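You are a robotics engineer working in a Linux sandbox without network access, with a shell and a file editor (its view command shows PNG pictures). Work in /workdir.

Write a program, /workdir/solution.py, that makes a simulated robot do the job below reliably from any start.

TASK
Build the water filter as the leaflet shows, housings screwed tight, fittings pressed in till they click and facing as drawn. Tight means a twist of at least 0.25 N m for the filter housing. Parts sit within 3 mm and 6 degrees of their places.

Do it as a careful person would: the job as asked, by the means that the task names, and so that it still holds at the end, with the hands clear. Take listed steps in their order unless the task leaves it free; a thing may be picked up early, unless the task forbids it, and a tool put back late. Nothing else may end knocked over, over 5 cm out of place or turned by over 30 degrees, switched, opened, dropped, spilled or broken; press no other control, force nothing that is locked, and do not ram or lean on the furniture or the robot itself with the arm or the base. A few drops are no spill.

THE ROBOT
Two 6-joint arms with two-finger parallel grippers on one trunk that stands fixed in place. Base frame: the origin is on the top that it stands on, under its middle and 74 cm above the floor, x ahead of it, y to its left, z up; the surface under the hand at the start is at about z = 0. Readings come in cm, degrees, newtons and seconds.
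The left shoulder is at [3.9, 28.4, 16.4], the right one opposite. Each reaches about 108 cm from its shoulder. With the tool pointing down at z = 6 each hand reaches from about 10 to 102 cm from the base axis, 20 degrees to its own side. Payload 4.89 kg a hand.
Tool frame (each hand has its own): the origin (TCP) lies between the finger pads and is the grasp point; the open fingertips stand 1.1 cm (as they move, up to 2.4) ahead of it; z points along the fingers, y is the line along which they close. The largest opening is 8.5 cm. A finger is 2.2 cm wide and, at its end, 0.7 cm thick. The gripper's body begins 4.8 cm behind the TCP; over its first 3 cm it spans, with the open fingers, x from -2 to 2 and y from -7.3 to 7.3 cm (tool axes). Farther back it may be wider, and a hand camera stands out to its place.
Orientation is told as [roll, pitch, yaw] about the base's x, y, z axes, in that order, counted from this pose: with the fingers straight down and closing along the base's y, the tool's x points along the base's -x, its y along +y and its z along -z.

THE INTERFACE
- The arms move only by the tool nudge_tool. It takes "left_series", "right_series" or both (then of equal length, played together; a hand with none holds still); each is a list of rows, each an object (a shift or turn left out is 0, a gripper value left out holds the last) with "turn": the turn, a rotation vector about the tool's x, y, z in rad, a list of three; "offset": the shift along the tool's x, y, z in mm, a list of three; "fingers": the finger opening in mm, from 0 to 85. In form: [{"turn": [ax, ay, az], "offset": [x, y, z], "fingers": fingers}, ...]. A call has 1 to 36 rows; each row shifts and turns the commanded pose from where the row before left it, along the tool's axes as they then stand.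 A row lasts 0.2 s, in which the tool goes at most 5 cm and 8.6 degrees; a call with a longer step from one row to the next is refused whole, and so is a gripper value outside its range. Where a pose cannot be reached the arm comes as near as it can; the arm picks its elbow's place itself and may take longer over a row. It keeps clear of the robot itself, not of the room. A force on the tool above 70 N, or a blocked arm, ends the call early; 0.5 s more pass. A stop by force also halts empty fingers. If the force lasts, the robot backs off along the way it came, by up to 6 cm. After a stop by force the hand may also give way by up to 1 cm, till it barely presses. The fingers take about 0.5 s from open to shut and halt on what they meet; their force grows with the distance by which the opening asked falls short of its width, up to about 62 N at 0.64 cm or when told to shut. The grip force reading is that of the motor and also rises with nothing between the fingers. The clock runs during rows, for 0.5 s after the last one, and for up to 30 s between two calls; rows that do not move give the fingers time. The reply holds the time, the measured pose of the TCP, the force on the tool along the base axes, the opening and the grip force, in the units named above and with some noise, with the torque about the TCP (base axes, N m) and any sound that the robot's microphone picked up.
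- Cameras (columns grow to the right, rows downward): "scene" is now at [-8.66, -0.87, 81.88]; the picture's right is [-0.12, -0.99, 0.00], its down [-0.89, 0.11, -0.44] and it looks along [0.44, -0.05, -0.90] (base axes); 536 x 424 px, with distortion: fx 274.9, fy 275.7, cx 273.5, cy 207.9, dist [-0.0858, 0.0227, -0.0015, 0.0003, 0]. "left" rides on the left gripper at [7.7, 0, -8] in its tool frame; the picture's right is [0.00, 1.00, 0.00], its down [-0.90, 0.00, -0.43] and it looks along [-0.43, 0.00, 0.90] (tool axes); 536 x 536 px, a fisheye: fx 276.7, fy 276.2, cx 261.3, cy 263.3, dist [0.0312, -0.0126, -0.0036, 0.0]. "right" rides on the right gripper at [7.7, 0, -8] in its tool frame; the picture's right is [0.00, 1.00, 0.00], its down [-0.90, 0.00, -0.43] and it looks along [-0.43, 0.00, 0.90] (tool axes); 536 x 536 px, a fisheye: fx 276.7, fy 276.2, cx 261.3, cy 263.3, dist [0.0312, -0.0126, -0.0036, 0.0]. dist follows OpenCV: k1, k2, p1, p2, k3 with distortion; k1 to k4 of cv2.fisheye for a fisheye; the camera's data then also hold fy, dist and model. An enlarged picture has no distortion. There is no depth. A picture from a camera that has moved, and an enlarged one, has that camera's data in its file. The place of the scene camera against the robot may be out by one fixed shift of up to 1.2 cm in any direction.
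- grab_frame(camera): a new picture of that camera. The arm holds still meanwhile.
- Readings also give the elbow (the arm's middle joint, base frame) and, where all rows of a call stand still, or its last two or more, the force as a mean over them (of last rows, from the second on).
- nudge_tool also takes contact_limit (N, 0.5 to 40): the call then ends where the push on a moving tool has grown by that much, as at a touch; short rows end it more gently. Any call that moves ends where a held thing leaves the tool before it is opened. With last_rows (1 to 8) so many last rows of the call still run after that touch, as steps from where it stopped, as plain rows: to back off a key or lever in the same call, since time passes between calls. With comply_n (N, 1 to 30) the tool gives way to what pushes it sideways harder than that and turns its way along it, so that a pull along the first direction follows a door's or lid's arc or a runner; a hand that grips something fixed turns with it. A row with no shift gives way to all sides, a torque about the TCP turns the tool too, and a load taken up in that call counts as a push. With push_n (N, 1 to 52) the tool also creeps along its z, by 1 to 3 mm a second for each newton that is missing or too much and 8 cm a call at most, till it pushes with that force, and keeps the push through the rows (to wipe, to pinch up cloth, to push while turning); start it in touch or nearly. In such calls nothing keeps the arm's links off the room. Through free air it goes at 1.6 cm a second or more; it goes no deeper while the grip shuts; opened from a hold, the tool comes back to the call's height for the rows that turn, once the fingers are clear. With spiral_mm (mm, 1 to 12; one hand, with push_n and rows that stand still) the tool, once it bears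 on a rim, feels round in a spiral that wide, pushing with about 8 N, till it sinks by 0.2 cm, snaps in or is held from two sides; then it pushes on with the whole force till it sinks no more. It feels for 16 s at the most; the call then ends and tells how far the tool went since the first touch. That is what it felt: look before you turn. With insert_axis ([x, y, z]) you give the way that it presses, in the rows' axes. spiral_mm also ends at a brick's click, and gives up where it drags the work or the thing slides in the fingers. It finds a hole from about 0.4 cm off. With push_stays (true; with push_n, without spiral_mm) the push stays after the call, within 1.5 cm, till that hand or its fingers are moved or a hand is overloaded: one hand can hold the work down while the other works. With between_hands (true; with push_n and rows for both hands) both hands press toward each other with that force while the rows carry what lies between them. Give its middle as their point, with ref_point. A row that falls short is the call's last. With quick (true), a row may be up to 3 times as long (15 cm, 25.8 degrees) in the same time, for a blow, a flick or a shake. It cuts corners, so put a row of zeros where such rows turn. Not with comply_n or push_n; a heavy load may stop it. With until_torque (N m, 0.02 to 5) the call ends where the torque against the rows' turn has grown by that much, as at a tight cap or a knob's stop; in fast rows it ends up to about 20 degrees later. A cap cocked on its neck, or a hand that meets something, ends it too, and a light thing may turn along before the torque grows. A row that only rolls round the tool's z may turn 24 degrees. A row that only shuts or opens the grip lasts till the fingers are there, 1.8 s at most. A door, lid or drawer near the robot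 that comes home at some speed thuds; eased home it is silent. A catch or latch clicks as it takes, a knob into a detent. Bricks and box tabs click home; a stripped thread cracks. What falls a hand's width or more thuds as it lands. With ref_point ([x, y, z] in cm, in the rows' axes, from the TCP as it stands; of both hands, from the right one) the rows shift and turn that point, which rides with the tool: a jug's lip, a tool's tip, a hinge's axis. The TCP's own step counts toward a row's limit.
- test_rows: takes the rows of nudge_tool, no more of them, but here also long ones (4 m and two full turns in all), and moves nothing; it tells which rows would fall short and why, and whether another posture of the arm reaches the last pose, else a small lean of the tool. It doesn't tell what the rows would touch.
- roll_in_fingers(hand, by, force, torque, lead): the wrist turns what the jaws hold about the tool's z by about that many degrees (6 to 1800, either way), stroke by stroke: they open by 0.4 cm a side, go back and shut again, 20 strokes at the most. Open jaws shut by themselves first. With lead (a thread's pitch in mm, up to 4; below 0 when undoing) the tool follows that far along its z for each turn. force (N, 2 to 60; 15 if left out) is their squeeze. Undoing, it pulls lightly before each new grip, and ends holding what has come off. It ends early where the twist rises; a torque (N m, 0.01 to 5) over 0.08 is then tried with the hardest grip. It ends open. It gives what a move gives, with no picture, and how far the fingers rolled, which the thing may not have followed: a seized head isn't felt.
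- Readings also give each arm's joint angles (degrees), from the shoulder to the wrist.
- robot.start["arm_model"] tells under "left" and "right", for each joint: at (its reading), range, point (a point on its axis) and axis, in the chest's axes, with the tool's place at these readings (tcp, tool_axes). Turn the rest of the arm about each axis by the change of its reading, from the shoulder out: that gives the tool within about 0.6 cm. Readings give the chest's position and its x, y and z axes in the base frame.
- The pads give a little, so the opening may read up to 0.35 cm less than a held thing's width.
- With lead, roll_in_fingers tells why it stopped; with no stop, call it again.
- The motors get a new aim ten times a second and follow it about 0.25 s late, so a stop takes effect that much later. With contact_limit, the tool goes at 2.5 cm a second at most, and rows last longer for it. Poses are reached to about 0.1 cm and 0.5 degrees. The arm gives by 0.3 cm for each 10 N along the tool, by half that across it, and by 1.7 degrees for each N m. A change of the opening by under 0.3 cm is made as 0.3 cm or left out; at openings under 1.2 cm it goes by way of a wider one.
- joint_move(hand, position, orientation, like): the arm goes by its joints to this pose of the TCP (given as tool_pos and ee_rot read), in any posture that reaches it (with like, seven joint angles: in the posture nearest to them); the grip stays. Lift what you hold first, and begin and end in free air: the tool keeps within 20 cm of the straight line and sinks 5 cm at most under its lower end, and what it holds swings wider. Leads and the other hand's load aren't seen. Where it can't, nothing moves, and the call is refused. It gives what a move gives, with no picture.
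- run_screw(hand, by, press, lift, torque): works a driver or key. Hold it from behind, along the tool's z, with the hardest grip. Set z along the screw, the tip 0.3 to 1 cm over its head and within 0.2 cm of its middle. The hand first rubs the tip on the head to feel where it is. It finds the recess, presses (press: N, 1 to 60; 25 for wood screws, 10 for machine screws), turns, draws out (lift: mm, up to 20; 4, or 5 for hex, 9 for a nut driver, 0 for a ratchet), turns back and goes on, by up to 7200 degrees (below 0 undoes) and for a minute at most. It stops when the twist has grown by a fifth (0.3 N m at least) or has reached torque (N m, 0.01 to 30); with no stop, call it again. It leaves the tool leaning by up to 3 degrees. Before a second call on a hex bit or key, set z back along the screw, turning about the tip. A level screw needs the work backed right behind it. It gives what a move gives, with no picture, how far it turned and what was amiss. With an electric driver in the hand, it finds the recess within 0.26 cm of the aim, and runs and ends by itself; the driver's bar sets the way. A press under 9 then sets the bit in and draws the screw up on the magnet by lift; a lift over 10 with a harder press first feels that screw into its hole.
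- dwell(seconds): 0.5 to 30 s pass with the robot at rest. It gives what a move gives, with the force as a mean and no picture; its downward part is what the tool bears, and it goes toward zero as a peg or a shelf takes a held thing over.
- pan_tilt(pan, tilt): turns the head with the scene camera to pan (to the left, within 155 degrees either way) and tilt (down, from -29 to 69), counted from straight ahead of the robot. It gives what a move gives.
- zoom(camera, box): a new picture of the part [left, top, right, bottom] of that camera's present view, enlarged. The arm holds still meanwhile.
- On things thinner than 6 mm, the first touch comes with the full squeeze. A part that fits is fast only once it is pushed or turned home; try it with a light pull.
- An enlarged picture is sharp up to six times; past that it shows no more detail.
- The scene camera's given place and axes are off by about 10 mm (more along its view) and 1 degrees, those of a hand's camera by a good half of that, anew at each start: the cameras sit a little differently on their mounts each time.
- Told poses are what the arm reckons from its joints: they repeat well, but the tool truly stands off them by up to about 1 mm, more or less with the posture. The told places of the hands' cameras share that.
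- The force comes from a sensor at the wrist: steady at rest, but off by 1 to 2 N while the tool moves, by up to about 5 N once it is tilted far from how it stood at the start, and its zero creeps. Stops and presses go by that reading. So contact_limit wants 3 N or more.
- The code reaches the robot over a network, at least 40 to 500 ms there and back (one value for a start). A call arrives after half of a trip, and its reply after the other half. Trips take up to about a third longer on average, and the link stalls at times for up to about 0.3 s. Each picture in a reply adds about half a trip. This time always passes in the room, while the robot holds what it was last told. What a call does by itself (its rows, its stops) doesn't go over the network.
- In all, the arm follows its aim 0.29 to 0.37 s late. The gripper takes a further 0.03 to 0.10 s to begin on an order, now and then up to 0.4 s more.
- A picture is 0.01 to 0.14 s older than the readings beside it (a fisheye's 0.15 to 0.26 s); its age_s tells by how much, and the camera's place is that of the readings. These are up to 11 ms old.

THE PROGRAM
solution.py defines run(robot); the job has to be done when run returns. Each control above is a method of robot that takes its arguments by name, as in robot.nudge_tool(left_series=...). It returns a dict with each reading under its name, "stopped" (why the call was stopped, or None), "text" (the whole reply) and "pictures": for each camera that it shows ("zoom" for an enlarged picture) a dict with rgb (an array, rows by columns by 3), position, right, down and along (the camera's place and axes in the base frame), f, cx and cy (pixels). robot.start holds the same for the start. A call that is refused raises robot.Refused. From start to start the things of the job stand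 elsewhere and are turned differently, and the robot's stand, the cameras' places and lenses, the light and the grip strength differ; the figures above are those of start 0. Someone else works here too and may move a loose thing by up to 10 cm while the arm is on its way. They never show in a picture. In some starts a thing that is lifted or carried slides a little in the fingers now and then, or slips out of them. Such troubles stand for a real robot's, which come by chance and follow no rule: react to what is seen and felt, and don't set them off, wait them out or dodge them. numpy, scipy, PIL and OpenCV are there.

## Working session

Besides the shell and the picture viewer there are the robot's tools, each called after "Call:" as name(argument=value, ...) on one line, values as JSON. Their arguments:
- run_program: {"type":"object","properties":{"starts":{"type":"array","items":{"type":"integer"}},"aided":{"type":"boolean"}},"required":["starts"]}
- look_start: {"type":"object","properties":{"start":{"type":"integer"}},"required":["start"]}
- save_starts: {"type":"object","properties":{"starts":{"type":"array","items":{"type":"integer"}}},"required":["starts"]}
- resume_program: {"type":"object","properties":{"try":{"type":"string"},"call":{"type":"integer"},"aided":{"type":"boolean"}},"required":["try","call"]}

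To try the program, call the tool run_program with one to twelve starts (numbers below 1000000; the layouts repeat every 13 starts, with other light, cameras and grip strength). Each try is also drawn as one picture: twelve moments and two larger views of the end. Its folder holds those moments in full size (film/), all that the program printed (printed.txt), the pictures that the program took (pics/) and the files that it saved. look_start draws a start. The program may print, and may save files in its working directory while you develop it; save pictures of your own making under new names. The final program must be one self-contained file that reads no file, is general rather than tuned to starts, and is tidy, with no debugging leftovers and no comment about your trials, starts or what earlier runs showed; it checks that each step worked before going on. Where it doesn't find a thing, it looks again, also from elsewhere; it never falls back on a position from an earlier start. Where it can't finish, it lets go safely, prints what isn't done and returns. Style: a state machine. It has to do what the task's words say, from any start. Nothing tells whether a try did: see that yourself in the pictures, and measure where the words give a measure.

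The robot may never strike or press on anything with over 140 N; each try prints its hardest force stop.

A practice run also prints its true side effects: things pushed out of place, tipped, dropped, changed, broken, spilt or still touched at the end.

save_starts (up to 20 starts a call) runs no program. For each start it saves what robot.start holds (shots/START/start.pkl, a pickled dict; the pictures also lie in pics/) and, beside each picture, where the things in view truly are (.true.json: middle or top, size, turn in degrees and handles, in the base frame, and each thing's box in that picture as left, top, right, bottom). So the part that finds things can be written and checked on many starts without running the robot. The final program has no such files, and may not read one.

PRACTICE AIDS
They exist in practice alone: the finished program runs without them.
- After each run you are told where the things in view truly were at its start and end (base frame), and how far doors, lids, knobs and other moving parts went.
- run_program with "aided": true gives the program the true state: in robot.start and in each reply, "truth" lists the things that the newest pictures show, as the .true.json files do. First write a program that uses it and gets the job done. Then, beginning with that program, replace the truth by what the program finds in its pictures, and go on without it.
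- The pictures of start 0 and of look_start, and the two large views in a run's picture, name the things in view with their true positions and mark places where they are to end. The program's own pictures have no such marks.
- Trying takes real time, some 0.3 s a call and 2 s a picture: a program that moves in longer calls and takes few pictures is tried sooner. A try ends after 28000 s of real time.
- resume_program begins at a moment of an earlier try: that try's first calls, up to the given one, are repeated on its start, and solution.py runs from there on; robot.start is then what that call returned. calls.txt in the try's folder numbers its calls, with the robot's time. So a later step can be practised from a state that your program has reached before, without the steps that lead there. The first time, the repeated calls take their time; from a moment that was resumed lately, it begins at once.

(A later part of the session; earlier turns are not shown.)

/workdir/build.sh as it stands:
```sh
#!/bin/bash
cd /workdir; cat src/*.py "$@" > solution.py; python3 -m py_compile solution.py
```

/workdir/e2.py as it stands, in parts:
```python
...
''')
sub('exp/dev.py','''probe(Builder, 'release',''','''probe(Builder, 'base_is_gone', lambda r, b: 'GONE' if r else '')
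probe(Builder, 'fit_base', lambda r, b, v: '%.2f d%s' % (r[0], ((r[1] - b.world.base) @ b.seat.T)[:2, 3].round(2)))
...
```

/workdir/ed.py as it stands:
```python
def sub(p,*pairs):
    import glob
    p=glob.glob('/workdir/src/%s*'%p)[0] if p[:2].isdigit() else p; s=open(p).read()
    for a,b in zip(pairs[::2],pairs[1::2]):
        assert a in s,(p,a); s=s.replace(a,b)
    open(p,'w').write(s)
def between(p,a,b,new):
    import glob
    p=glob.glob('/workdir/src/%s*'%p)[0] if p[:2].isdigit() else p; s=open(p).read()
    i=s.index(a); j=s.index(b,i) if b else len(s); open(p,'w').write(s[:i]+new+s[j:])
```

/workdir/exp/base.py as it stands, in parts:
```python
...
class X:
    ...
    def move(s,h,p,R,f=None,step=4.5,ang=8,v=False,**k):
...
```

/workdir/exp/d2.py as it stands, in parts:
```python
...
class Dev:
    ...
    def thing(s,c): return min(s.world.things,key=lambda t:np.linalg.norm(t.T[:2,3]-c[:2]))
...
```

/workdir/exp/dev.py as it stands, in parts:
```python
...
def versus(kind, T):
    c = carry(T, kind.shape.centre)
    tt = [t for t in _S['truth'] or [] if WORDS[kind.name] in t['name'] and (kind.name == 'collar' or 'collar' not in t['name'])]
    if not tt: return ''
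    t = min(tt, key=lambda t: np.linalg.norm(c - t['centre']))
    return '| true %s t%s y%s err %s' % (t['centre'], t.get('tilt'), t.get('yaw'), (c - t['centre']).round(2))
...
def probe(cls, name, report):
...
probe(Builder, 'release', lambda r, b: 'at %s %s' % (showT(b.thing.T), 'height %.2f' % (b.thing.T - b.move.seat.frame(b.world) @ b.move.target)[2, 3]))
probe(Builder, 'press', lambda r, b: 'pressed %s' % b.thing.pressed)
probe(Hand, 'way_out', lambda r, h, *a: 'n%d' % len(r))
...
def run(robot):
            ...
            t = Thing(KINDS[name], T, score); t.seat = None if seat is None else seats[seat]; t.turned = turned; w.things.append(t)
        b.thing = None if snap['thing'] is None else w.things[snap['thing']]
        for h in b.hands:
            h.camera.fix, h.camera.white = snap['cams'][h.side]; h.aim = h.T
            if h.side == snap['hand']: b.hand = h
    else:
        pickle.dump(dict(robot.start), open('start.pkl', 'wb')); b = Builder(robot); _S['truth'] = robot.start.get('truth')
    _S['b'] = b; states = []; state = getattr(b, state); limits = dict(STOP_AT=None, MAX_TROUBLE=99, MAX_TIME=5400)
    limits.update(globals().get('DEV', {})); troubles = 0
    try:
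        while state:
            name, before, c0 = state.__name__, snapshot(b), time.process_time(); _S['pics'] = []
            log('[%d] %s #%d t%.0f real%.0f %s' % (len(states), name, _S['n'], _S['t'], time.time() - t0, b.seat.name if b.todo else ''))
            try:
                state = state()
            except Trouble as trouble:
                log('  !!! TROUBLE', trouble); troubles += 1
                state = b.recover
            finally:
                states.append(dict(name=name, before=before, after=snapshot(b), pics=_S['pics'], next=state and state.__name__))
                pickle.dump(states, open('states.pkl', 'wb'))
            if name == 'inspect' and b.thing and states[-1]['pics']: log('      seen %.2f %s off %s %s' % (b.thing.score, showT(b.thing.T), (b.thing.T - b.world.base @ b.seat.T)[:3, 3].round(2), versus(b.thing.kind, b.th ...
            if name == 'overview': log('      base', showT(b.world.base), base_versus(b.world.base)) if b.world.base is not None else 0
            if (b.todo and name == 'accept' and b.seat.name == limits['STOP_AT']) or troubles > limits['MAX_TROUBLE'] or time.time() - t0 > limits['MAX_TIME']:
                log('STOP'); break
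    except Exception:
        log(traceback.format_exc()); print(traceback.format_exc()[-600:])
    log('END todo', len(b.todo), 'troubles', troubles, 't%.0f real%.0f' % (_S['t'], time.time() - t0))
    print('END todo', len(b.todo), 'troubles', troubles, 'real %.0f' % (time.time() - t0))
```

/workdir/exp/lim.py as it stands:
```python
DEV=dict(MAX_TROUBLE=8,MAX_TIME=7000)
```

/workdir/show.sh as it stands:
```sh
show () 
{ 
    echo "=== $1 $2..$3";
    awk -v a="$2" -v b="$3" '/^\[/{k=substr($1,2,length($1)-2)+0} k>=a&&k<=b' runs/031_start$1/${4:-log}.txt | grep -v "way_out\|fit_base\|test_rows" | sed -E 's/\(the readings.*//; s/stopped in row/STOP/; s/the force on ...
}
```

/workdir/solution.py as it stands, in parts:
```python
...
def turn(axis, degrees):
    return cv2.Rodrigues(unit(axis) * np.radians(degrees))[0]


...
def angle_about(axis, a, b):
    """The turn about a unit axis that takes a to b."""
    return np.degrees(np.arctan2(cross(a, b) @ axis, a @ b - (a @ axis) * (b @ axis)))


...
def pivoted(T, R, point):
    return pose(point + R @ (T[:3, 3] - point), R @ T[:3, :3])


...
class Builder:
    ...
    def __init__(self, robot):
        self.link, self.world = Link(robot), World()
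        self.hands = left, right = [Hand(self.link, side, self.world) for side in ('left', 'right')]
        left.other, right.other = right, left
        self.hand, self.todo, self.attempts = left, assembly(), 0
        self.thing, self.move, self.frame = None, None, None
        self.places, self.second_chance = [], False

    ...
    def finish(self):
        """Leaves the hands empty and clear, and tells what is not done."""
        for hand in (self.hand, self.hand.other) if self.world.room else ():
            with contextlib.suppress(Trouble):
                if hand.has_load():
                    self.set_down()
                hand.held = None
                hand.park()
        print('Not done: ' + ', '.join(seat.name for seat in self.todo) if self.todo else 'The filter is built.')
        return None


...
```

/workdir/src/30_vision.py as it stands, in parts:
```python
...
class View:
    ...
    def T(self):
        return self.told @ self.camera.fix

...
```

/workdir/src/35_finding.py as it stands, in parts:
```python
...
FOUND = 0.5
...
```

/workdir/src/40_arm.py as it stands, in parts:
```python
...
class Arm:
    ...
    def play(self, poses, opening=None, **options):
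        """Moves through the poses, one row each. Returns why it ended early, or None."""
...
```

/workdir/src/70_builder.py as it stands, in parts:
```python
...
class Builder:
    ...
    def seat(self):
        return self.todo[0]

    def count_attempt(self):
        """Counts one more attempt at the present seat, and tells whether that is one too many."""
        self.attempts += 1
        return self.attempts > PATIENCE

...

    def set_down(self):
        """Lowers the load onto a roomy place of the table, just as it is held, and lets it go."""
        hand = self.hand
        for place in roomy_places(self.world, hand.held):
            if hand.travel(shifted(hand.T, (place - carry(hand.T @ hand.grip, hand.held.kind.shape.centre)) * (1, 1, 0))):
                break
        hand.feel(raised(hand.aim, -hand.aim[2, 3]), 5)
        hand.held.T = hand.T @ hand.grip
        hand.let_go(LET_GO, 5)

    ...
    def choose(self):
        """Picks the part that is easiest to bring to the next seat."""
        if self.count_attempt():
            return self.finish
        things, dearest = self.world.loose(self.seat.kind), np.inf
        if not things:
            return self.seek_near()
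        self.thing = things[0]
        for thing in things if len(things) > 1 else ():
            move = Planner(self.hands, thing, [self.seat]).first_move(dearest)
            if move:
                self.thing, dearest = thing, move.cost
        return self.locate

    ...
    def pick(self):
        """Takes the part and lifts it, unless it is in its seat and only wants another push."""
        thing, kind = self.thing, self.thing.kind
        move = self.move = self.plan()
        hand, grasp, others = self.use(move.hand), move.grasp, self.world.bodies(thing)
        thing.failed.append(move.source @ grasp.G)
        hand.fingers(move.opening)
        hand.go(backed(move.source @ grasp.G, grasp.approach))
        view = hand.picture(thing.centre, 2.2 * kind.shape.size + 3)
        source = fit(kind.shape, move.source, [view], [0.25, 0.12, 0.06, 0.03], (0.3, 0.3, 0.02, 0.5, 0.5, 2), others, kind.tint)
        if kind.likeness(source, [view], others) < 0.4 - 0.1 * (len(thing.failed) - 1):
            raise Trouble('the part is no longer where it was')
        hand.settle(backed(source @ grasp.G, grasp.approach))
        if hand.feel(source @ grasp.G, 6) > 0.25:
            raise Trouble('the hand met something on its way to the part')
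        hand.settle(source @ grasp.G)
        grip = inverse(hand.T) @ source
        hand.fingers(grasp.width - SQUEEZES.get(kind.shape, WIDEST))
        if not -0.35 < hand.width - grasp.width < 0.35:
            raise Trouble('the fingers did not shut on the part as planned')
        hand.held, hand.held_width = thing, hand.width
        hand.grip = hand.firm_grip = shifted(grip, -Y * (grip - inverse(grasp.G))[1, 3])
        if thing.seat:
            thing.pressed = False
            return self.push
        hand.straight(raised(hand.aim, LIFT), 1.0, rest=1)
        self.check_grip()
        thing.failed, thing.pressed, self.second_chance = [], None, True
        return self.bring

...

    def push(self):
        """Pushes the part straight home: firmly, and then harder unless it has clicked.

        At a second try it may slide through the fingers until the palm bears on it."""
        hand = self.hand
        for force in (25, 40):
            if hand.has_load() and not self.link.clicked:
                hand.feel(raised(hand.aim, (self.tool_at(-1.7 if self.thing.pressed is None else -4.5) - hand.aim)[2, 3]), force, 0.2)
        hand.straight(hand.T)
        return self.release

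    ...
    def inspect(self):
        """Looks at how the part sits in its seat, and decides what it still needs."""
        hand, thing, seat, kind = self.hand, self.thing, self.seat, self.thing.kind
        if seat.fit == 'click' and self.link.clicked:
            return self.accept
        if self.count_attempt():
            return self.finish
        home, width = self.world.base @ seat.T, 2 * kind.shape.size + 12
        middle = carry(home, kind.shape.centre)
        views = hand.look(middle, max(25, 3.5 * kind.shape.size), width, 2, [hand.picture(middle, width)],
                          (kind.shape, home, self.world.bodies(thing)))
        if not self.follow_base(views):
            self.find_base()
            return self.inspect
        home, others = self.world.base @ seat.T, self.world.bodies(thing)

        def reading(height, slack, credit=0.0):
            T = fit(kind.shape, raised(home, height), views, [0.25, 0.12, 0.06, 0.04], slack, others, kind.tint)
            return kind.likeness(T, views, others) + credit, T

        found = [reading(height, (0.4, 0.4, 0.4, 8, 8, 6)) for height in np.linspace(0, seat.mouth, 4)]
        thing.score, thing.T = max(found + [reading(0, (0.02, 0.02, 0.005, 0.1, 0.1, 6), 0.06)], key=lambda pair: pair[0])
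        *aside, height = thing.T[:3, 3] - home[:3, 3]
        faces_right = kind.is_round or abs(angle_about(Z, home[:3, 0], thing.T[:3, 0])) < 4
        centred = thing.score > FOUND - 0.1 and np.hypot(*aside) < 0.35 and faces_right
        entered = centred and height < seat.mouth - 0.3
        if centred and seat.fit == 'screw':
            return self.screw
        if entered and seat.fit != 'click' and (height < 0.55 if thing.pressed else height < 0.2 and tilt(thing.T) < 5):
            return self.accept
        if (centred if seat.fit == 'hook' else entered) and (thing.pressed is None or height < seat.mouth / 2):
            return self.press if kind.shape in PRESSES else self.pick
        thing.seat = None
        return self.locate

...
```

```bash
cd /workdir; python3 - <<'E'
from ed import *
sub('70',
"""        if seat.fit == 'click' and self.link.clicked:
            return self.accept
        if self.count_attempt():
""","""        if self.count_attempt():
""",
"""        faces_right = kind.is_round or abs(angle_about(Z, home[:3, 0], thing.T[:3, 0])) < 4
        centred = thing.score > FOUND - 0.1 and np.hypot(*aside) < 0.35 and faces_right
        entered = centred and height < seat.mouth - 0.3
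""","""        centred = thing.score > FOUND - 0.1 and np.hypot(*aside) < 0.35
        entered = centred and height < seat.mouth - 0.3
        if entered and abs(self.yaw_error(thing.T)) > 3.5 and not thing.turned:
            return self.pick
        if seat.fit == 'click' and self.link.clicked:
            return self.accept
""",
'''    def set_down(self):
''','''    def yaw_error(self, T):
        """How far the part at T is turned from the way it has to face in its seat."""
        return 0.0 if self.seat.kind.is_round else angle_about(Z, (self.world.base @ self.seat.T)[:3, 0], T[:3, 0])

    def set_down(self):
''',
"""            thing.pressed = False
            return self.push
""","""            move.seat, move.target, self.frame, thing.pressed = self.seat, self.seat.T, self.world.base, False
            return self.swivel
""",
'''unless it is in its seat and only wants another push."""''','''unless it is in its seat and only wants a turn or another push."""''',
'''    def push(self):
''','''    def swivel(self):
        """Turns a fitting in its seat, so that it faces as drawn."""
        hand, part = self.hand, self.hand.T @ self.hand.grip
        self.thing.turned = -self.yaw_error(part)
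        if abs(self.thing.turned) > 1:
            hand.play([pivoted(hand.aim, turn(Z, a), part[:3, 3]) for a in np.linspace(0, self.thing.turned, 12)], until_torque=0.3)
        return self.push

    def push(self):
''')
sub('exp/dev.py',"limits.update(globals().get('DEV', {})); troubles = 0","limits.update(globals().get('DEV', {})); troubles = 0; b.link.clicked = limits.get('CLICKED', False)",
"probe(Builder, 'press',","probe(Builder, 'swivel', lambda r, b: 'turned %.1f' % b.thing.turned)\nprobe(Builder, 'press',",
"(b.thing.T - b.world.base @ b.seat.T)[:3, 3].round(2), versus(","str((b.thing.T - b.world.base @ b.seat.T)[:3, 3].round(2)) + ' yawerr %.1f' % b.yaw_error(b.thing.T), versus(")
E
echo "DEV=dict(MAX_TROUBLE=3,CLICKED=True,STOP_AT='elbow')" > exp/x.py; echo "/workdir/runs/031_start72 167" > resume.txt; ./build.sh exp/dev.py exp/x.py; sed -n 832,838p runs/031_start72/calls.txt | cut -c1-150
```

```text
832 1354.6 s nudge_tool
833 1356.8 s nudge_tool
834 1357.8 s nudge_tool
835 1359.4 s nudge_tool
836 1359.8 s test_rows
837 1361.8 s nudge_tool
838 1361.9 s zoom
```

Call:
resume_program(try="031_start72", call=835, aided=true)

```text
start 72: the program ran to its end; ended at 1392 s after 22 calls; force stops 1, the hardest at 70 N; side effects: none; picture: runs/032_start72/film.png
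truly, at the start (base frame, cm): water filter base middle [25.7, -0.1, 2.5], turned -179.0 degrees; red gasket middle [29.2, 36.3, 2.1], turned -90.0 degrees; white filter cartridge middle [43.9, 16.6, 5.3], turned -32.0 degrees; blue cartridge plug middle [38.7, 30.3, 2.2], turned -80.0 degrees; red gasket middle [29.2, 28.5, 2.1], turned -90.0 degrees; black filter cartridge middle [45.5, 23.0, 5.3], turned 46.0 degrees; blue cartridge plug middle [50.2, 39.9, 1.2], turned -160.0 degrees; red gasket middle [29.2, 20.7, 2.1], turned -90.0 degrees; green filter cartridge middle [46.9, 29.5, 5.3], turned -104.0 degrees; blue cartridge plug middle [35.6, 14.1, 1.2], turned 159.0 degrees; spout collar middle [29.5, -43.3, 2.3], turned -89.0 degrees; filter housing middle [46.4, -25.8, 3.7], turned -82.0 degrees; filter housing middle [45.0, -35.5, 6.0], turned -89.0 degrees; filter housing middle [48.4, -43.6, 3.7], turned 59.0 degrees; inlet elbow middle [29.4, -27.5, 1.9], turned 110.0 degrees; pressure gauge middle [40.0, -37.9, 1.9], turned -88.0 degrees
truly, at the end (base frame, cm): water filter base middle [25.8, -0.2, 2.5], turned -178.0 degrees; red gasket middle [17.3, -0.6, 3.5], turned -89.0 degrees; white filter cartridge middle [34.3, 0.0, 7.5], turned -30.0 degrees; blue cartridge plug middle [34.2, 0.0, 12.1], turned -78.0 degrees; red gasket middle [25.8, -0.3, 3.5], turned -91.0 degrees; black filter cartridge middle [25.8, -0.2, 7.5], turned 48.0 degrees; blue cartridge plug middle [25.8, -0.2, 12.1], turned -160.0 degrees; red gasket middle [34.3, -0.1, 3.4], turned -91.0 degrees; green filter cartridge middle [17.3, -0.4, 7.5], turned -102.0 degrees; blue cartridge plug middle [17.4, -0.5, 12.1], turned 117.0 degrees; filter housing middle [25.8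, -0.2, 8.7], turned 102.0 degrees; filter housing middle [34.3, 0.0, 8.7], turned -108.0 degrees; filter housing middle [17.3, -0.5, 8.7], turned 4.0 degrees; inlet elbow middle [29.5, -27.5, 1.9], turned 110.0 degrees; pressure gauge middle [40.2, -2.2, 6.4], turned -169.0 degrees; filter spout middle [36.6, -31.6, 9.6], turned -89.0 degrees
END todo 4 troubles 0 real 43
```

```bash
cd /workdir; cat runs/032_start72/detail.txt | sed -E 's/\(the readings.*//' | cut -c1-260
```

```text
[0] inspect #836 t0 real1 gauge
   #837 zoom right [139, 117, 387, 365]
   #839 nudge r n19  f -> [47.08, -12.14, 17.96] [-33.8, 24.7, -104.4] w0.00 g40 F[1.2, 1.6, -1.9] M[0.0, 0.25, 0.15]  
   #840 zoom right [160, 92, 364, 296]
      fit_base 0.71 d[ 0.06 -0.06] 
      follow_base True 0.80 [25.91 -0.2  -0.01] t0.0 y-178 | true [25.8, -0.2] y-178.0 
      seen 0.71 [40.27 -2.21  3.39] t0.0 y100 off [-0. -0.  0.] yawerr 8.4 | true [40.2, -2.2, 6.4] t0 y-169.0 err [ 0.07 -0.01  0.04]
[1] pick #840 t1366 real10 gauge
      first_move gauge n2 1.21 right w1.70 gcost0.00 lean0 open3.3 -> gauge lean0 
   #841 nudge r n1  f33.0 -> [47.07, -12.13, 17.96] [-33.8, 24.7, -104.3] w3.29 g0 F[1.0, 1.8, -2.2] M[-0.01, 0.24, 0.15]  
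   #843 nudge r n13  f -> [43.63, -7.18, 15.31] [1.7, 20.3, -41.9] w3.29 g0 F[0.7, 0.1, -1.4] M[0.08, 0.13, -0.01]  
   #844 nudge r n8 {'contact_limit': 12} f -> [40.33, -2.17, 12.59] [-0.3, -0.1, 10.0] w3.29 g0 F[0.3, -0.1, -0.9] M[0.08, 0.03, -0.02]  
   #845 zoom right [174, 178, 355, 359]
      fit in pick moved [ 0.09 -0.05  0.  ] [-0.   0.   0.5] agree 0.86 vis 0.99 0.77 | true [40.2, -2.2, 6.4] t0 y-169.0 err [ 0.16 -0.06  0.04]
   #846 nudge r n2  f -> [40.3, -2.3, 12.7] [-0.3, -0.1, 9.9] w3.29 g0 F[0.3, -0.4, -1.1] M[0.09, 0.04, -0.02]  
   #847 nudge r n8 {'contact_limit': 6} f -> [40.28, -2.34, 9.14] [-0.2, -0.1, 9.9] w3.29 g0 F[0.2, -0.2, -1.1] M[0.06, 0.02, -0.02]  
   #848 nudge r n2  f -> [40.39, -2.25, 9.13] [-0.3, -0.1, 9.9] w3.29 g0 F[-0.1, -0.3, -1.1] M[0.09, -0.02, -0.03]  
   #849 nudge r n1  f0.0 -> [40.39, -2.2, 9.19] [-0.1, -0.1, 10.1] w1.84 g50 F[-0.7, 2.2, -0.2] M[0.16, 0.03, 0.07]  
[2] swivel #849 t1383 real26 gauge
   #850 nudge r n12 {'until_torque': 0.3} f -> [40.39, -2.2, 9.19] [-0.1, -0.1, 10.1] w1.80 g49 F[0.1, 0.0, -0.9] M[0.14, -0.02, 0.06] stopped in row 4 (right hand): the torque grew by the amount asked; the commanded pose is now the measured one 
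      swivel turned -9.1 
[3] push #850 t1384 real31 gauge
   #851 nudge r n1  f -> [40.39, -2.2, 9.19] [-0.1, -0.1, 10.2] w1.80 g50 F[0.2, -0.3, -0.7] M[0.11, 0.04, 0.05]  
[4] release #851 t1385 real35 gauge
   #852 nudge r n1  f25.4 -> [40.39, -2.2, 9.19] [0.0, -0.1, 10.2] w2.56 g0 F[0.0, -0.5, -1.0] M[0.12, 0.01, -0.02]  
   #853 nudge r n5  f -> [40.38, -2.17, 12.82] [0.0, -0.1, 10.2] w2.56 g0 F[-0.3, 0.3, -1.0] M[-0.01, -0.03, -0.05]  
      release at [40.36 -2.22  3.45] t0.2 y101 height 0.06 
[5] inspect #853 t1388 real39 gauge
   #854 zoom right [117, 118, 412, 413]
   #856 nudge r n9  f -> [50.26, -9.07, 17.87] [33.3, 24.8, 13.9] w2.56 g0 F[0.8, 1.4, -2.1] M[0.02, 0.22, 0.08]  
   #857 zoom right [159, 91, 363, 295]
      fit_base 0.78 d[ 0.08 -0.12] 
      follow_base True 0.84 [25.99 -0.32 -0.01] t0.0 y-178 | true [25.8, -0.2] y-178.0 
      seen 0.83 [40.35 -2.32  3.39] t0.0 y100 off [-0.  0.  0.] yawerr 8.5 | true [40.2, -2.2, 6.4] t0 y-169.0 err [ 0.15 -0.12  0.04]
[6] accept #857 t1392 real43 gauge
STOP
END todo 4 troubles 0 t1392 real43
```

```bash
cd /workdir; python3 - <<'E'
from ed import *
sub('70',
"""        if entered and abs(self.yaw_error(thing.T)) > 3.5 and not thing.turned:
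            return self.pick
        if seat.fit == 'click' and self.link.clicked:
            return self.accept
""","""        askew = abs(self.yaw_error(thing.T)) if entered else 0
        if seat.fit == 'click' and self.link.clicked:
            self.flaws += [f'the facing of the {seat.name}'] if askew > 6 else []
            return self.accept
        if askew > 3.5 and not thing.turned:
            return self.pick
""",
"self.places, self.second_chance = [], False","self.places, self.flaws, self.second_chance = [], [], False",
"""        print('Not done: ' + ', '.join(seat.name for seat in self.todo) if self.todo else 'The filter is built.')
""","""        left_over = self.flaws + [seat.name for seat in self.todo]
        print('Not done: ' + ', '.join(left_over) if left_over else 'The filter is built.')
""",
'"""Turns a fitting in its seat, so that it faces as drawn."""','"""Turns a fitting that has not clicked yet, so that it faces as drawn."""')
E
./build.sh exp/dev.py exp/lim.py; cp solution.py cache/sol_033.py; sed -i 's/runs\/031_start\$1/runs\/${R:-031}_start$1/' show.sh
```

```text
(no output)
```

Call:
run_program(starts=[83,86,87,88,84,85,79,81,89], aided=true)

```text
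start 83: the program ran to its end; ended at 1578 s after 853 calls; force stops 0; side effects: none; picture: runs/033_start83/film.png
truly, at the start (base frame, cm): water filter base middle [32.2, -5.8, 2.5], turned -160.0 degrees; red gasket middle [29.1, 34.4, 2.1], turned -85.0 degrees; white filter cartridge middle [45.9, 24.8, 5.3], turned -49.0 degrees; blue cartridge plug middle [36.7, 35.1, 2.4], turned -85.0 degrees; red gasket middle [29.7, 26.7, 2.1], turned -85.0 degrees; black filter cartridge middle [45.5, 16.5, 5.3], turned -109.0 degrees; blue cartridge plug middle [43.5, 36.8, 2.2], turned -84.0 degrees; red gasket middle [30.4, 18.9, 2.1], turned -85.0 degrees; green filter cartridge middle [48.6, 36.6, 5.3], turned 84.0 degrees; blue cartridge plug middle [37.9, 19.5, 2.4], turned -85.0 degrees; spout collar middle [29.8, -42.5, 2.3], turned -93.0 degrees; filter housing middle [46.1, -27.3, 6.0], turned -93.0 degrees; filter housing middle [48.4, -35.4, 3.7], turned 42.0 degrees; filter housing middle [44.2, -45.9, 3.7], turned 92.0 degrees; inlet elbow middle [32.2, -27.7, 1.9], turned 96.0 degrees; pressure gauge middle [32.6, -35.4, 1.9], turned -8.0 degrees
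truly, at the end (base frame, cm): water filter base middle [32.0, -5.7, 2.5], turned -160.0 degrees; red gasket middle [24.1, -8.6, 3.4], turned -78.0 degrees; white filter cartridge middle [40.0, -2.7, 7.5], turned -45.0 degrees; blue cartridge plug middle [40.0, -2.7, 12.1], turned -90.0 degrees; red gasket middle [32.1, -5.7, 3.4], turned -78.0 degrees; black filter cartridge middle [31.9, -5.6, 7.5], turned -103.0 degrees; blue cartridge plug middle [31.9, -5.7, 12.1], turned -78.0 degrees; red gasket middle [40.0, -2.8, 3.5], turned -82.0 degrees; green filter cartridge middle [24.0, -8.6, 7.5], turned 90.0 degrees; blue cartridge plug middle [24.0, -8.6, 12.1], turned -80.0 degrees; spout collar middle [29.8, -42.5, 2.3], turned -93.0 degrees; filter housing middle [40.0, -2.7, 8.7], turned -105.0 degrees; filter housing middle [32.0, -5.7, 8.7], turned -74.0 degrees; filter housing middle [24.0, -8.6, 8.7], turned -104.0 degrees; inlet elbow middle [32.2, -27.7, 1.9], turned 96.0 degrees; pressure gauge middle [53.3, 5.3, 1.5], turned -84.0 degrees
Not done: gauge, elbow, knob, collar, spout
END todo 5 troubles 7 real 2436

start 86: the program ran to its end; ended at 2009 s after 1234 calls; force stops 0; side effects: none; picture: runs/033_start86/film.png
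truly, at the start (base frame, cm): water filter base middle [31.3, 5.4, 2.5], turned 19.0 degrees; red gasket middle [29.9, 45.7, 2.1], turned -87.0 degrees; white filter cartridge middle [49.2, 48.5, 5.3], turned 2.0 degrees; blue cartridge plug middle [37.2, 47.7, 2.2], turned -133.0 degrees; red gasket middle [30.2, 37.9, 2.1], turned -87.0 degrees; black filter cartridge middle [47.3, 20.8, 1.7], turned 3.0 degrees; blue cartridge plug middle [36.9, 36.6, 2.2], turned -34.0 degrees; red gasket middle [30.6, 30.1, 2.1], turned -87.0 degrees; green filter cartridge middle [42.7, 43.2, 5.3], turned -169.0 degrees; blue cartridge plug middle [42.6, 35.2, 2.2], turned -84.0 degrees; spout collar middle [29.1, -33.0, 2.3], turned -87.0 degrees; filter housing middle [47.7, -2.7, 2.7], turned -131.0 degrees; filter housing middle [44.3, -24.6, 6.0], turned -87.0 degrees; filter housing middle [46.7, -36.1, 3.7], turned -96.0 degrees; inlet elbow middle [31.0, -17.3, 1.9], turned -64.0 degrees; pressure gauge middle [29.0, -22.7, 1.9], turned 68.0 degrees
truly, at the end (base frame, cm): water filter base middle [31.3, 5.2, 2.5], turned 19.0 degrees; red gasket middle [39.4, 8.0, 3.4], turned -85.0 degrees; white filter cartridge middle [23.2, 2.5, 7.5], turned 9.0 degrees; blue cartridge plug middle [39.3, 8.0, 12.1], turned -138.0 degrees; red gasket middle [23.2, 2.4, 3.5], turned -82.0 degrees; black filter cartridge middle [31.3, 5.3, 7.5], turned -35.0 degrees; blue cartridge plug middle [31.4, 5.3, 12.1], turned -30.0 degrees; red gasket middle [31.3, 5.3, 3.4], turned -81.0 degrees; green filter cartridge middle [39.3, 8.0, 7.5], turned -166.0 degrees; blue cartridge plug middle [23.3, 2.4, 12.1], turned -80.0 degrees; spout collar middle [29.2, -32.9, 2.3], turned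 -87.0 degrees; filter housing middle [39.4, 7.9, 8.7], turned 154.0 degrees; filter housing middle [23.3, 2.5, 8.7], turned -88.0 degrees; filter housing middle [31.3, 5.2, 8.7], turned 29.0 degrees; inlet elbow middle [46.0, -3.8, 0.9], turned -60.0 degrees; pressure gauge middle [17.0, 2.9, 6.4], turned 20.0 degrees
Not done: elbow, knob, collar, spout
END todo 4 troubles 0 real 2842

start 87: the program ran to its end; ended at 561 s after 319 calls; force stops 0; side effects: none; picture: runs/033_start87/film.png
truly, at the start (base frame, cm): water filter base middle [26.2, -2.7, 2.5], turned -38.0 degrees; red gasket middle [29.2, 36.3, 2.1], turned -90.0 degrees; white filter cartridge middle [47.8, 27.6, 5.3], turned -91.0 degrees; blue cartridge plug middle [39.3, 30.7, 2.2], turned 174.0 degrees; red gasket middle [29.2, 28.5, 2.1], turned -90.0 degrees; black filter cartridge middle [43.1, 19.5, 5.3], turned -101.0 degrees; blue cartridge plug middle [36.8, 25.7, 2.2], turned -21.0 degrees; red gasket middle [29.2, 20.7, 2.1], turned -90.0 degrees; green filter cartridge middle [44.0, 40.2, 5.3], turned -168.0 degrees; blue cartridge plug middle [50.2, 34.5, 1.2], turned -28.0 degrees; spout collar middle [29.2, -43.0, 2.3], turned -90.0 degrees; filter housing middle [43.7, -25.1, 3.7], turned -14.0 degrees; filter housing middle [47.8, -33.4, 3.7], turned -173.0 degrees; filter housing middle [47.6, -44.2, 3.7], turned 29.0 degrees; inlet elbow middle [33.8, -23.0, 1.4], turned 111.0 degrees; pressure gauge middle [41.0, -44.5, 1.9], turned 8.0 degrees
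truly, at the end (base frame, cm): water filter base middle [26.2, -2.7, 2.5], turned -38.0 degrees; red gasket middle [26.3, -2.7, 3.5], turned -84.0 degrees; white filter cartridge middle [47.8, 27.6, 5.3], turned -91.0 degrees; blue cartridge plug middle [39.3, 30.7, 2.2], turned 174.0 degrees; red gasket middle [19.6, 2.5, 3.5], turned -84.0 degrees; black filter cartridge middle [43.1, 19.5, 5.3], turned -101.0 degrees; blue cartridge plug middle [36.8, 25.7, 2.2], turned -21.0 degrees; red gasket middle [9.3, 5.2, 2.0], turned 122.0 degrees; green filter cartridge middle [44.0, 40.2, 5.3], turned -168.0 degrees; blue cartridge plug middle [50.2, 34.5, 1.2], turned -28.0 degrees; spout collar middle [29.2, -43.0, 2.3], turned -90.0 degrees; filter housing middle [43.7, -25.1, 3.7], turned -14.0 degrees; filter housing middle [47.8, -33.4, 3.7], turned -173.0 degrees; filter housing middle [47.6, -44.2, 3.7], turned 29.0 degrees; inlet elbow middle [33.8, -23.0, 1.4], turned 111.0 degrees; pressure gauge middle [41.0, -44.5, 1.9], turned 8.0 degrees
END todo 15 troubles 9 real 1150

start 88: the program ran to its end; ended at 1580 s after 1017 calls; force stops 0; side effects: none; picture: runs/033_start88/film.png
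truly, at the start (base frame, cm): water filter base middle [32.0, -1.6, 2.5], turned -20.0 degrees; red gasket middle [29.4, 33.2, 2.1], turned -90.0 degrees; white filter cartridge middle [44.7, 25.3, 5.3], turned -90.0 degrees; blue cartridge plug middle [39.7, 37.1, 2.2], turned -42.0 degrees; red gasket middle [29.4, 25.4, 2.1], turned -90.0 degrees; black filter cartridge middle [41.7, 7.0, 1.7], turned -177.0 degrees; blue cartridge plug middle [50.3, 28.2, 1.2], turned 92.0 degrees; red gasket middle [29.3, 17.6, 2.1], turned -90.0 degrees; green filter cartridge middle [38.4, 19.8, 5.3], turned -102.0 degrees; blue cartridge plug middle [50.4, 36.4, 1.2], turned -168.0 degrees; spout collar middle [32.4, -46.7, 2.3], turned -89.0 degrees; filter housing middle [44.3, -29.4, 3.7], turned -88.0 degrees; filter housing middle [47.8, -38.9, 6.0], turned -89.0 degrees; filter housing middle [53.9, -49.4, 3.4], turned 1.0 degrees; inlet elbow middle [35.4, -32.9, 1.9], turned -159.0 degrees; pressure gauge middle [33.0, -27.9, 1.9], turned 90.0 degrees
truly, at the end (base frame, cm): water filter base middle [31.8, -1.5, 2.5], turned -19.0 degrees; red gasket middle [39.9, -4.3, 3.4], turned -98.0 degrees; white filter cartridge middle [23.8, 1.3, 7.5], turned -95.0 degrees; blue cartridge plug middle [23.8, 1.3, 12.1], turned -47.0 degrees; red gasket middle [23.9, 1.2, 3.4], turned -94.0 degrees; black filter cartridge middle [31.8, -1.5, 7.5], turned 117.0 degrees; blue cartridge plug middle [40.0, -4.3, 12.1], turned 90.0 degrees; red gasket middle [31.9, -1.5, 3.4], turned -96.0 degrees; green filter cartridge middle [39.9, -4.2, 7.5], turned -108.0 degrees; blue cartridge plug middle [31.8, -1.5, 12.1], turned -167.0 degrees; spout collar middle [46.0, -4.3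, 3.7], turned -154.0 degrees; filter housing middle [31.8, -1.5, 8.7], turned -85.0 degrees; filter housing middle [23.8, 1.3, 8.7], turned -104.0 degrees; filter housing middle [39.9, -4.3, 8.7], turned -59.0 degrees; inlet elbow middle [16.6, 1.3, 5.5], turned -19.0 degrees; pressure gauge middle [19.1, 5.5, 6.4], turned -18.0 degrees
The filter is built.
END todo 0 troubles 0 real 2494

start 84: the program ran to its end; ended at 1789 s after 1054 calls; force stops 0; side effects: none; picture: runs/033_start84/film.png
truly, at the start (base frame, cm): water filter base middle [25.2, -6.2, 2.5], turned 161.0 degrees; red gasket middle [25.2, 36.7, 2.1], turned -89.0 degrees; white filter cartridge middle [39.3, 28.0, 5.3], turned 20.0 degrees; blue cartridge plug middle [34.4, 40.5, 2.2], turned 94.0 degrees; red gasket middle [25.4, 28.9, 2.1], turned -89.0 degrees; black filter cartridge middle [38.3, 21.4, 5.3], turned -119.0 degrees; blue cartridge plug middle [33.0, 29.1, 2.4], turned -89.0 degrees; red gasket middle [25.5, 21.1, 2.1], turned -89.0 degrees; green filter cartridge middle [33.7, 34.3, 5.3], turned 78.0 degrees; blue cartridge plug middle [32.2, 24.2, 2.2], turned -77.0 degrees; spout collar middle [24.2, -43.0, 2.3], turned -90.0 degrees; filter housing middle [32.7, -45.4, 3.7], turned -32.0 degrees; filter housing middle [38.0, -27.0, 3.7], turned 129.0 degrees; filter housing middle [43.2, -43.3, 3.7], turned 172.0 degrees; inlet elbow middle [39.5, -34.3, 1.9], turned -47.0 degrees; pressure gauge middle [27.0, -26.9, 1.9], turned 174.0 degrees
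truly, at the end (base frame, cm): water filter base middle [25.2, -6.1, 2.5], turned 161.0 degrees; red gasket middle [17.2, -3.4, 3.4], turned -89.0 degrees; white filter cartridge middle [33.2, -8.8, 7.5], turned 24.0 degrees; blue cartridge plug middle [17.1, -3.4, 12.1], turned 94.0 degrees; red gasket middle [25.3, -6.2, 3.5], turned -93.0 degrees; black filter cartridge middle [25.2, -6.1, 7.5], turned -122.0 degrees; blue cartridge plug middle [33.3, -8.9, 12.1], turned -92.0 degrees; red gasket middle [33.3, -8.9, 3.5], turned -95.0 degrees; green filter cartridge middle [17.1, -3.4, 7.5], turned 88.0 degrees; blue cartridge plug middle [25.2, -6.2, 12.1], turned -69.0 degrees; spout collar middle [11.0, -3.4, 3.7], turned -140.0 degrees; filter housing middle [33.3, -8.9, 8.7], turned 66.0 degrees; filter housing middle [25.2, -6.1, 8.7], turned -162.0 degrees; filter housing middle [17.2, -3.4, 8.7], turned 50.0 degrees; inlet elbow middle [40.5, -8.8, 5.5], turned 162.0 degrees; pressure gauge middle [38.0, -13.0, 6.4], turned 161.0 degrees
The filter is built.
END todo 0 troubles 0 real 2773

start 85: the program ran to its end; ended at 2186 s after 1228 calls; force stops 0; side effects: none; picture: runs/033_start85/film.png
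truly, at the start (base frame, cm): water filter base middle [25.7, -0.1, 2.5], turned -179.0 degrees; red gasket middle [29.2, 36.3, 2.1], turned -90.0 degrees; white filter cartridge middle [43.9, 16.6, 5.3], turned -32.0 degrees; blue cartridge plug middle [38.7, 30.3, 2.2], turned -80.0 degrees; red gasket middle [29.2, 28.5, 2.1], turned -90.0 degrees; black filter cartridge middle [45.5, 23.0, 5.3], turned 46.0 degrees; blue cartridge plug middle [50.2, 39.9, 1.2], turned -160.0 degrees; red gasket middle [29.2, 20.7, 2.1], turned -90.0 degrees; green filter cartridge middle [46.9, 29.5, 5.3], turned -104.0 degrees; blue cartridge plug middle [35.6, 14.1, 1.2], turned 159.0 degrees; spout collar middle [29.5, -43.3, 2.3], turned -89.0 degrees; filter housing middle [46.4, -25.8, 3.7], turned -82.0 degrees; filter housing middle [45.0, -35.5, 6.0], turned -89.0 degrees; filter housing middle [48.4, -43.6, 3.7], turned 59.0 degrees; inlet elbow middle [29.4, -27.5, 1.9], turned 110.0 degrees; pressure gauge middle [40.0, -37.9, 1.9], turned -88.0 degrees
truly, at the end (base frame, cm): water filter base middle [25.5, 0.0, 2.5], turned -179.0 degrees; red gasket middle [17.0, -0.2, 3.4], turned -141.0 degrees; white filter cartridge middle [34.0, 0.2, 7.5], turned -30.0 degrees; blue cartridge plug middle [25.5, -0.1, 12.1], turned -59.0 degrees; red gasket middle [34.1, 0.1, 3.5], turned -87.0 degrees; black filter cartridge middle [25.5, 0.0, 7.5], turned 46.0 degrees; blue cartridge plug middle [34.0, 0.2, 12.1], turned -160.0 degrees; red gasket middle [25.6, 0.0, 3.4], turned -88.0 degrees; green filter cartridge middle [17.0, -0.2, 7.5], turned -102.0 degrees; blue cartridge plug middle [16.9, -0.2, 12.1], turned 51.0 degrees; spout collar middle [11.2, -2.2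, 3.7], turned 32.0 degrees; filter housing middle [25.5, 0.0, 8.7], turned 86.0 degrees; filter housing middle [34.0, 0.1, 8.7], turned -77.0 degrees; filter housing middle [17.0, -0.2, 8.7], turned 27.0 degrees; inlet elbow middle [40.8, 2.7, 5.5], turned -178.0 degrees; pressure gauge middle [39.8, -2.2, 6.4], turned -179.0 degrees
The filter is built.
END todo 0 troubles 5 real 3290

start 79: the program ran to its end; ended at 1739 s after 1078 calls; force stops 0; side effects: none; picture: runs/033_start79/film.png
truly, at the start (base frame, cm): water filter base middle [31.8, -1.1, 2.5], turned -142.0 degrees; red gasket middle [29.2, 36.3, 2.1], turned -90.0 degrees; white filter cartridge middle [44.5, 28.5, 5.3], turned -90.0 degrees; blue cartridge plug middle [36.8, 36.3, 2.4], turned -90.0 degrees; red gasket middle [29.2, 28.5, 2.1], turned -90.0 degrees; black filter cartridge middle [44.8, 23.1, 5.3], turned -48.0 degrees; blue cartridge plug middle [50.9, 32.5, 1.2], turned -146.0 degrees; red gasket middle [29.2, 20.7, 2.1], turned -90.0 degrees; green filter cartridge middle [42.3, 37.7, 5.3], turned 35.0 degrees; blue cartridge plug middle [36.8, 20.7, 2.4], turned -90.0 degrees; spout collar middle [29.0, -42.6, 2.3], turned -83.0 degrees; filter housing middle [43.5, -27.3, 3.7], turned -108.0 degrees; filter housing middle [41.4, -35.7, 3.7], turned -172.0 degrees; filter housing middle [48.6, -45.2, 3.6], turned -83.0 degrees; inlet elbow middle [48.2, -33.9, 1.9], turned 75.0 degrees; pressure gauge middle [31.1, -37.6, 1.9], turned -127.0 degrees
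truly, at the end (base frame, cm): water filter base middle [31.4, -0.9, 2.5], turned -142.0 degrees; red gasket middle [24.8, -6.2, 3.4], turned -98.0 degrees; white filter cartridge middle [38.2, 4.3, 7.5], turned -91.0 degrees; blue cartridge plug middle [31.5, -0.9, 12.1], turned -113.0 degrees; red gasket middle [38.2, 4.2, 3.4], turned -98.0 degrees; black filter cartridge middle [31.4, -0.9, 7.5], turned -51.0 degrees; blue cartridge plug middle [24.8, -6.1, 12.1], turned -143.0 degrees; red gasket middle [31.5, -0.9, 3.5], turned -98.0 degrees; green filter cartridge middle [24.7, -6.1, 7.5], turned 27.0 degrees; blue cartridge plug middle [38.2, 4.3, 12.1], turned -93.0 degrees; spout collar middle [21.4, -11.3, 3.7], turned -92.0 degrees; filter housing middle [24.7, -6.1, 8.7], turned -163.0 degrees; filter housing middle [31.4, -0.9, 8.7], turned -101.0 degrees; filter housing middle [38.1, 4.3, 8.7], turned 32.0 degrees; inlet elbow middle [42.1, 10.4, 5.5], turned -143.0 degrees; pressure gauge middle [44.2, 5.9, 6.4], turned -142.0 degrees
The filter is built.
END todo 0 troubles 0 real 2661

start 81: the program ran to its end; ended at 1654 s after 1018 calls; force stops 0; side effects: none; picture: runs/033_start81/film.png
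truly, at the start (base frame, cm): water filter base middle [25.4, -2.2, 2.5], turned -146.0 degrees; red gasket middle [29.2, 34.5, 2.1], turned -88.0 degrees; white filter cartridge middle [47.2, 27.8, 5.3], turned 47.0 degrees; blue cartridge plug middle [40.4, 32.8, 2.2], turned 16.0 degrees; red gasket middle [29.5, 26.7, 2.1], turned -88.0 degrees; black filter cartridge middle [43.9, 21.2, 5.3], turned 6.0 degrees; blue cartridge plug middle [37.1, 26.9, 2.4], turned -88.0 degrees; red gasket middle [29.8, 18.9, 2.1], turned -88.0 degrees; green filter cartridge middle [46.3, 44.9, 1.7], turned 0.0 degrees; blue cartridge plug middle [37.3, 20.9, 2.2], turned 179.0 degrees; spout collar middle [29.5, -40.9, 2.3], turned -93.0 degrees; filter housing middle [45.4, -24.2, 3.7], turned 169.0 degrees; filter housing middle [45.5, -34.4, 6.0], turned -93.0 degrees; filter housing middle [46.6, -46.2, 3.7], turned -71.0 degrees; inlet elbow middle [32.1, -26.6, 1.9], turned 89.0 degrees; pressure gauge middle [29.9, -33.4, 4.4], turned -93.0 degrees
truly, at the end (base frame, cm): water filter base middle [25.4, -2.7, 2.5], turned -146.0 degrees; red gasket middle [18.3, -7.5, 3.4], turned -85.0 degrees; white filter cartridge middle [32.4, 2.0, 7.5], turned 50.0 degrees; blue cartridge plug middle [32.5, 2.0, 12.1], turned 9.0 degrees; red gasket middle [25.4, -2.7, 3.5], turned -86.0 degrees; black filter cartridge middle [25.3, -2.7, 7.5], turned 10.0 degrees; blue cartridge plug middle [25.4, -2.7, 12.1], turned -84.0 degrees; red gasket middle [32.5, 2.0, 3.4], turned -88.0 degrees; green filter cartridge middle [18.3, -7.4, 7.5], turned 49.0 degrees; blue cartridge plug middle [18.4, -7.4, 12.1], turned -179.0 degrees; spout collar middle [14.6, -12.3, 3.7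], turned -104.0 degrees; filter housing middle [25.4, -2.7, 8.7], turned -106.0 degrees; filter housing middle [32.5, 2.0, 8.7], turned -94.0 degrees; filter housing middle [18.3, -7.4, 8.7], turned 79.0 degrees; inlet elbow middle [36.8, 7.8, 5.5], turned -147.0 degrees; pressure gauge middle [38.6, 3.2, 6.4], turned -147.0 degrees
The filter is built.
END todo 0 troubles 0 real 2605

start 89: the program ran to its end; ended at 1506 s after 936 calls; force stops 0; side effects: none; picture: runs/033_start89/film.png
truly, at the start (base frame, cm): water filter base middle [23.9, -3.1, 2.5], turned 22.0 degrees; white filter cartridge middle [41.0, 35.8, 5.3], turned -121.0 degrees; blue cartridge plug middle [35.8, 37.2, 2.2], turned 176.0 degrees; red gasket middle [24.2, 33.5, 2.1], turned -90.0 degrees; black filter cartridge middle [40.8, 26.8, 5.3], turned 1.0 degrees; blue cartridge plug middle [40.3, 19.8, 1.2], turned 43.0 degrees; red gasket middle [24.2, 25.7, 2.1], turned -90.0 degrees; green filter cartridge middle [34.1, 24.3, 5.3], turned -97.0 degrees; blue cartridge plug middle [38.2, 46.5, 1.2], turned -67.0 degrees; spout collar middle [24.2, -38.0, 2.3], turned -90.0 degrees; filter housing middle [39.8, -22.1, 6.0], turned -90.0 degrees; filter housing middle [39.8, -30.5, 6.0], turned -90.0 degrees; filter housing middle [36.1, -39.8, 3.7], turned 86.0 degrees; inlet elbow middle [24.2, -23.4, 3.5], turned -90.0 degrees; pressure gauge middle [24.2, -30.5, 4.4], turned -90.0 degrees; filter spout middle [31.3, -26.4, 9.6], turned -94.0 degrees
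truly, at the end (base frame, cm): water filter base middle [23.6, -3.0, 2.5], turned 23.0 degrees; red gasket middle [31.5, 0.3, 3.5], turned -82.0 degrees; white filter cartridge middle [15.8, -6.3, 7.5], turned -127.0 degrees; blue cartridge plug middle [23.6, -3.0, 12.1], turned -175.0 degrees; red gasket middle [23.7, -3.0, 3.4], turned -88.0 degrees; black filter cartridge middle [23.6, -3.0, 7.5], turned -4.0 degrees; blue cartridge plug middle [15.8, -6.3, 12.1], turned 33.0 degrees; red gasket middle [15.8, -6.4, 3.5], turned -80.0 degrees; green filter cartridge middle [31.4, 0.3, 7.5], turned -101.0 degrees; blue cartridge plug middle [31.5, 0.2, 12.1], turned -74.0 degrees; spout collar middle [36.0, 4.4, 3.7], turned -112.0 degrees; filter housing middle [15.8, -6.3, 8.7], turned -86.0 degrees; filter housing middle [23.6, -3.0, 8.7], turned -88.0 degrees; filter housing middle [31.4, 0.3, 8.7], turned 46.0 degrees; inlet elbow middle [10.4, -11.2, 5.5], turned 22.0 degrees; pressure gauge middle [9.5, -6.4, 6.4], turned 24.0 degrees
The filter is built.
END todo 0 troubles 0 real 2412
```

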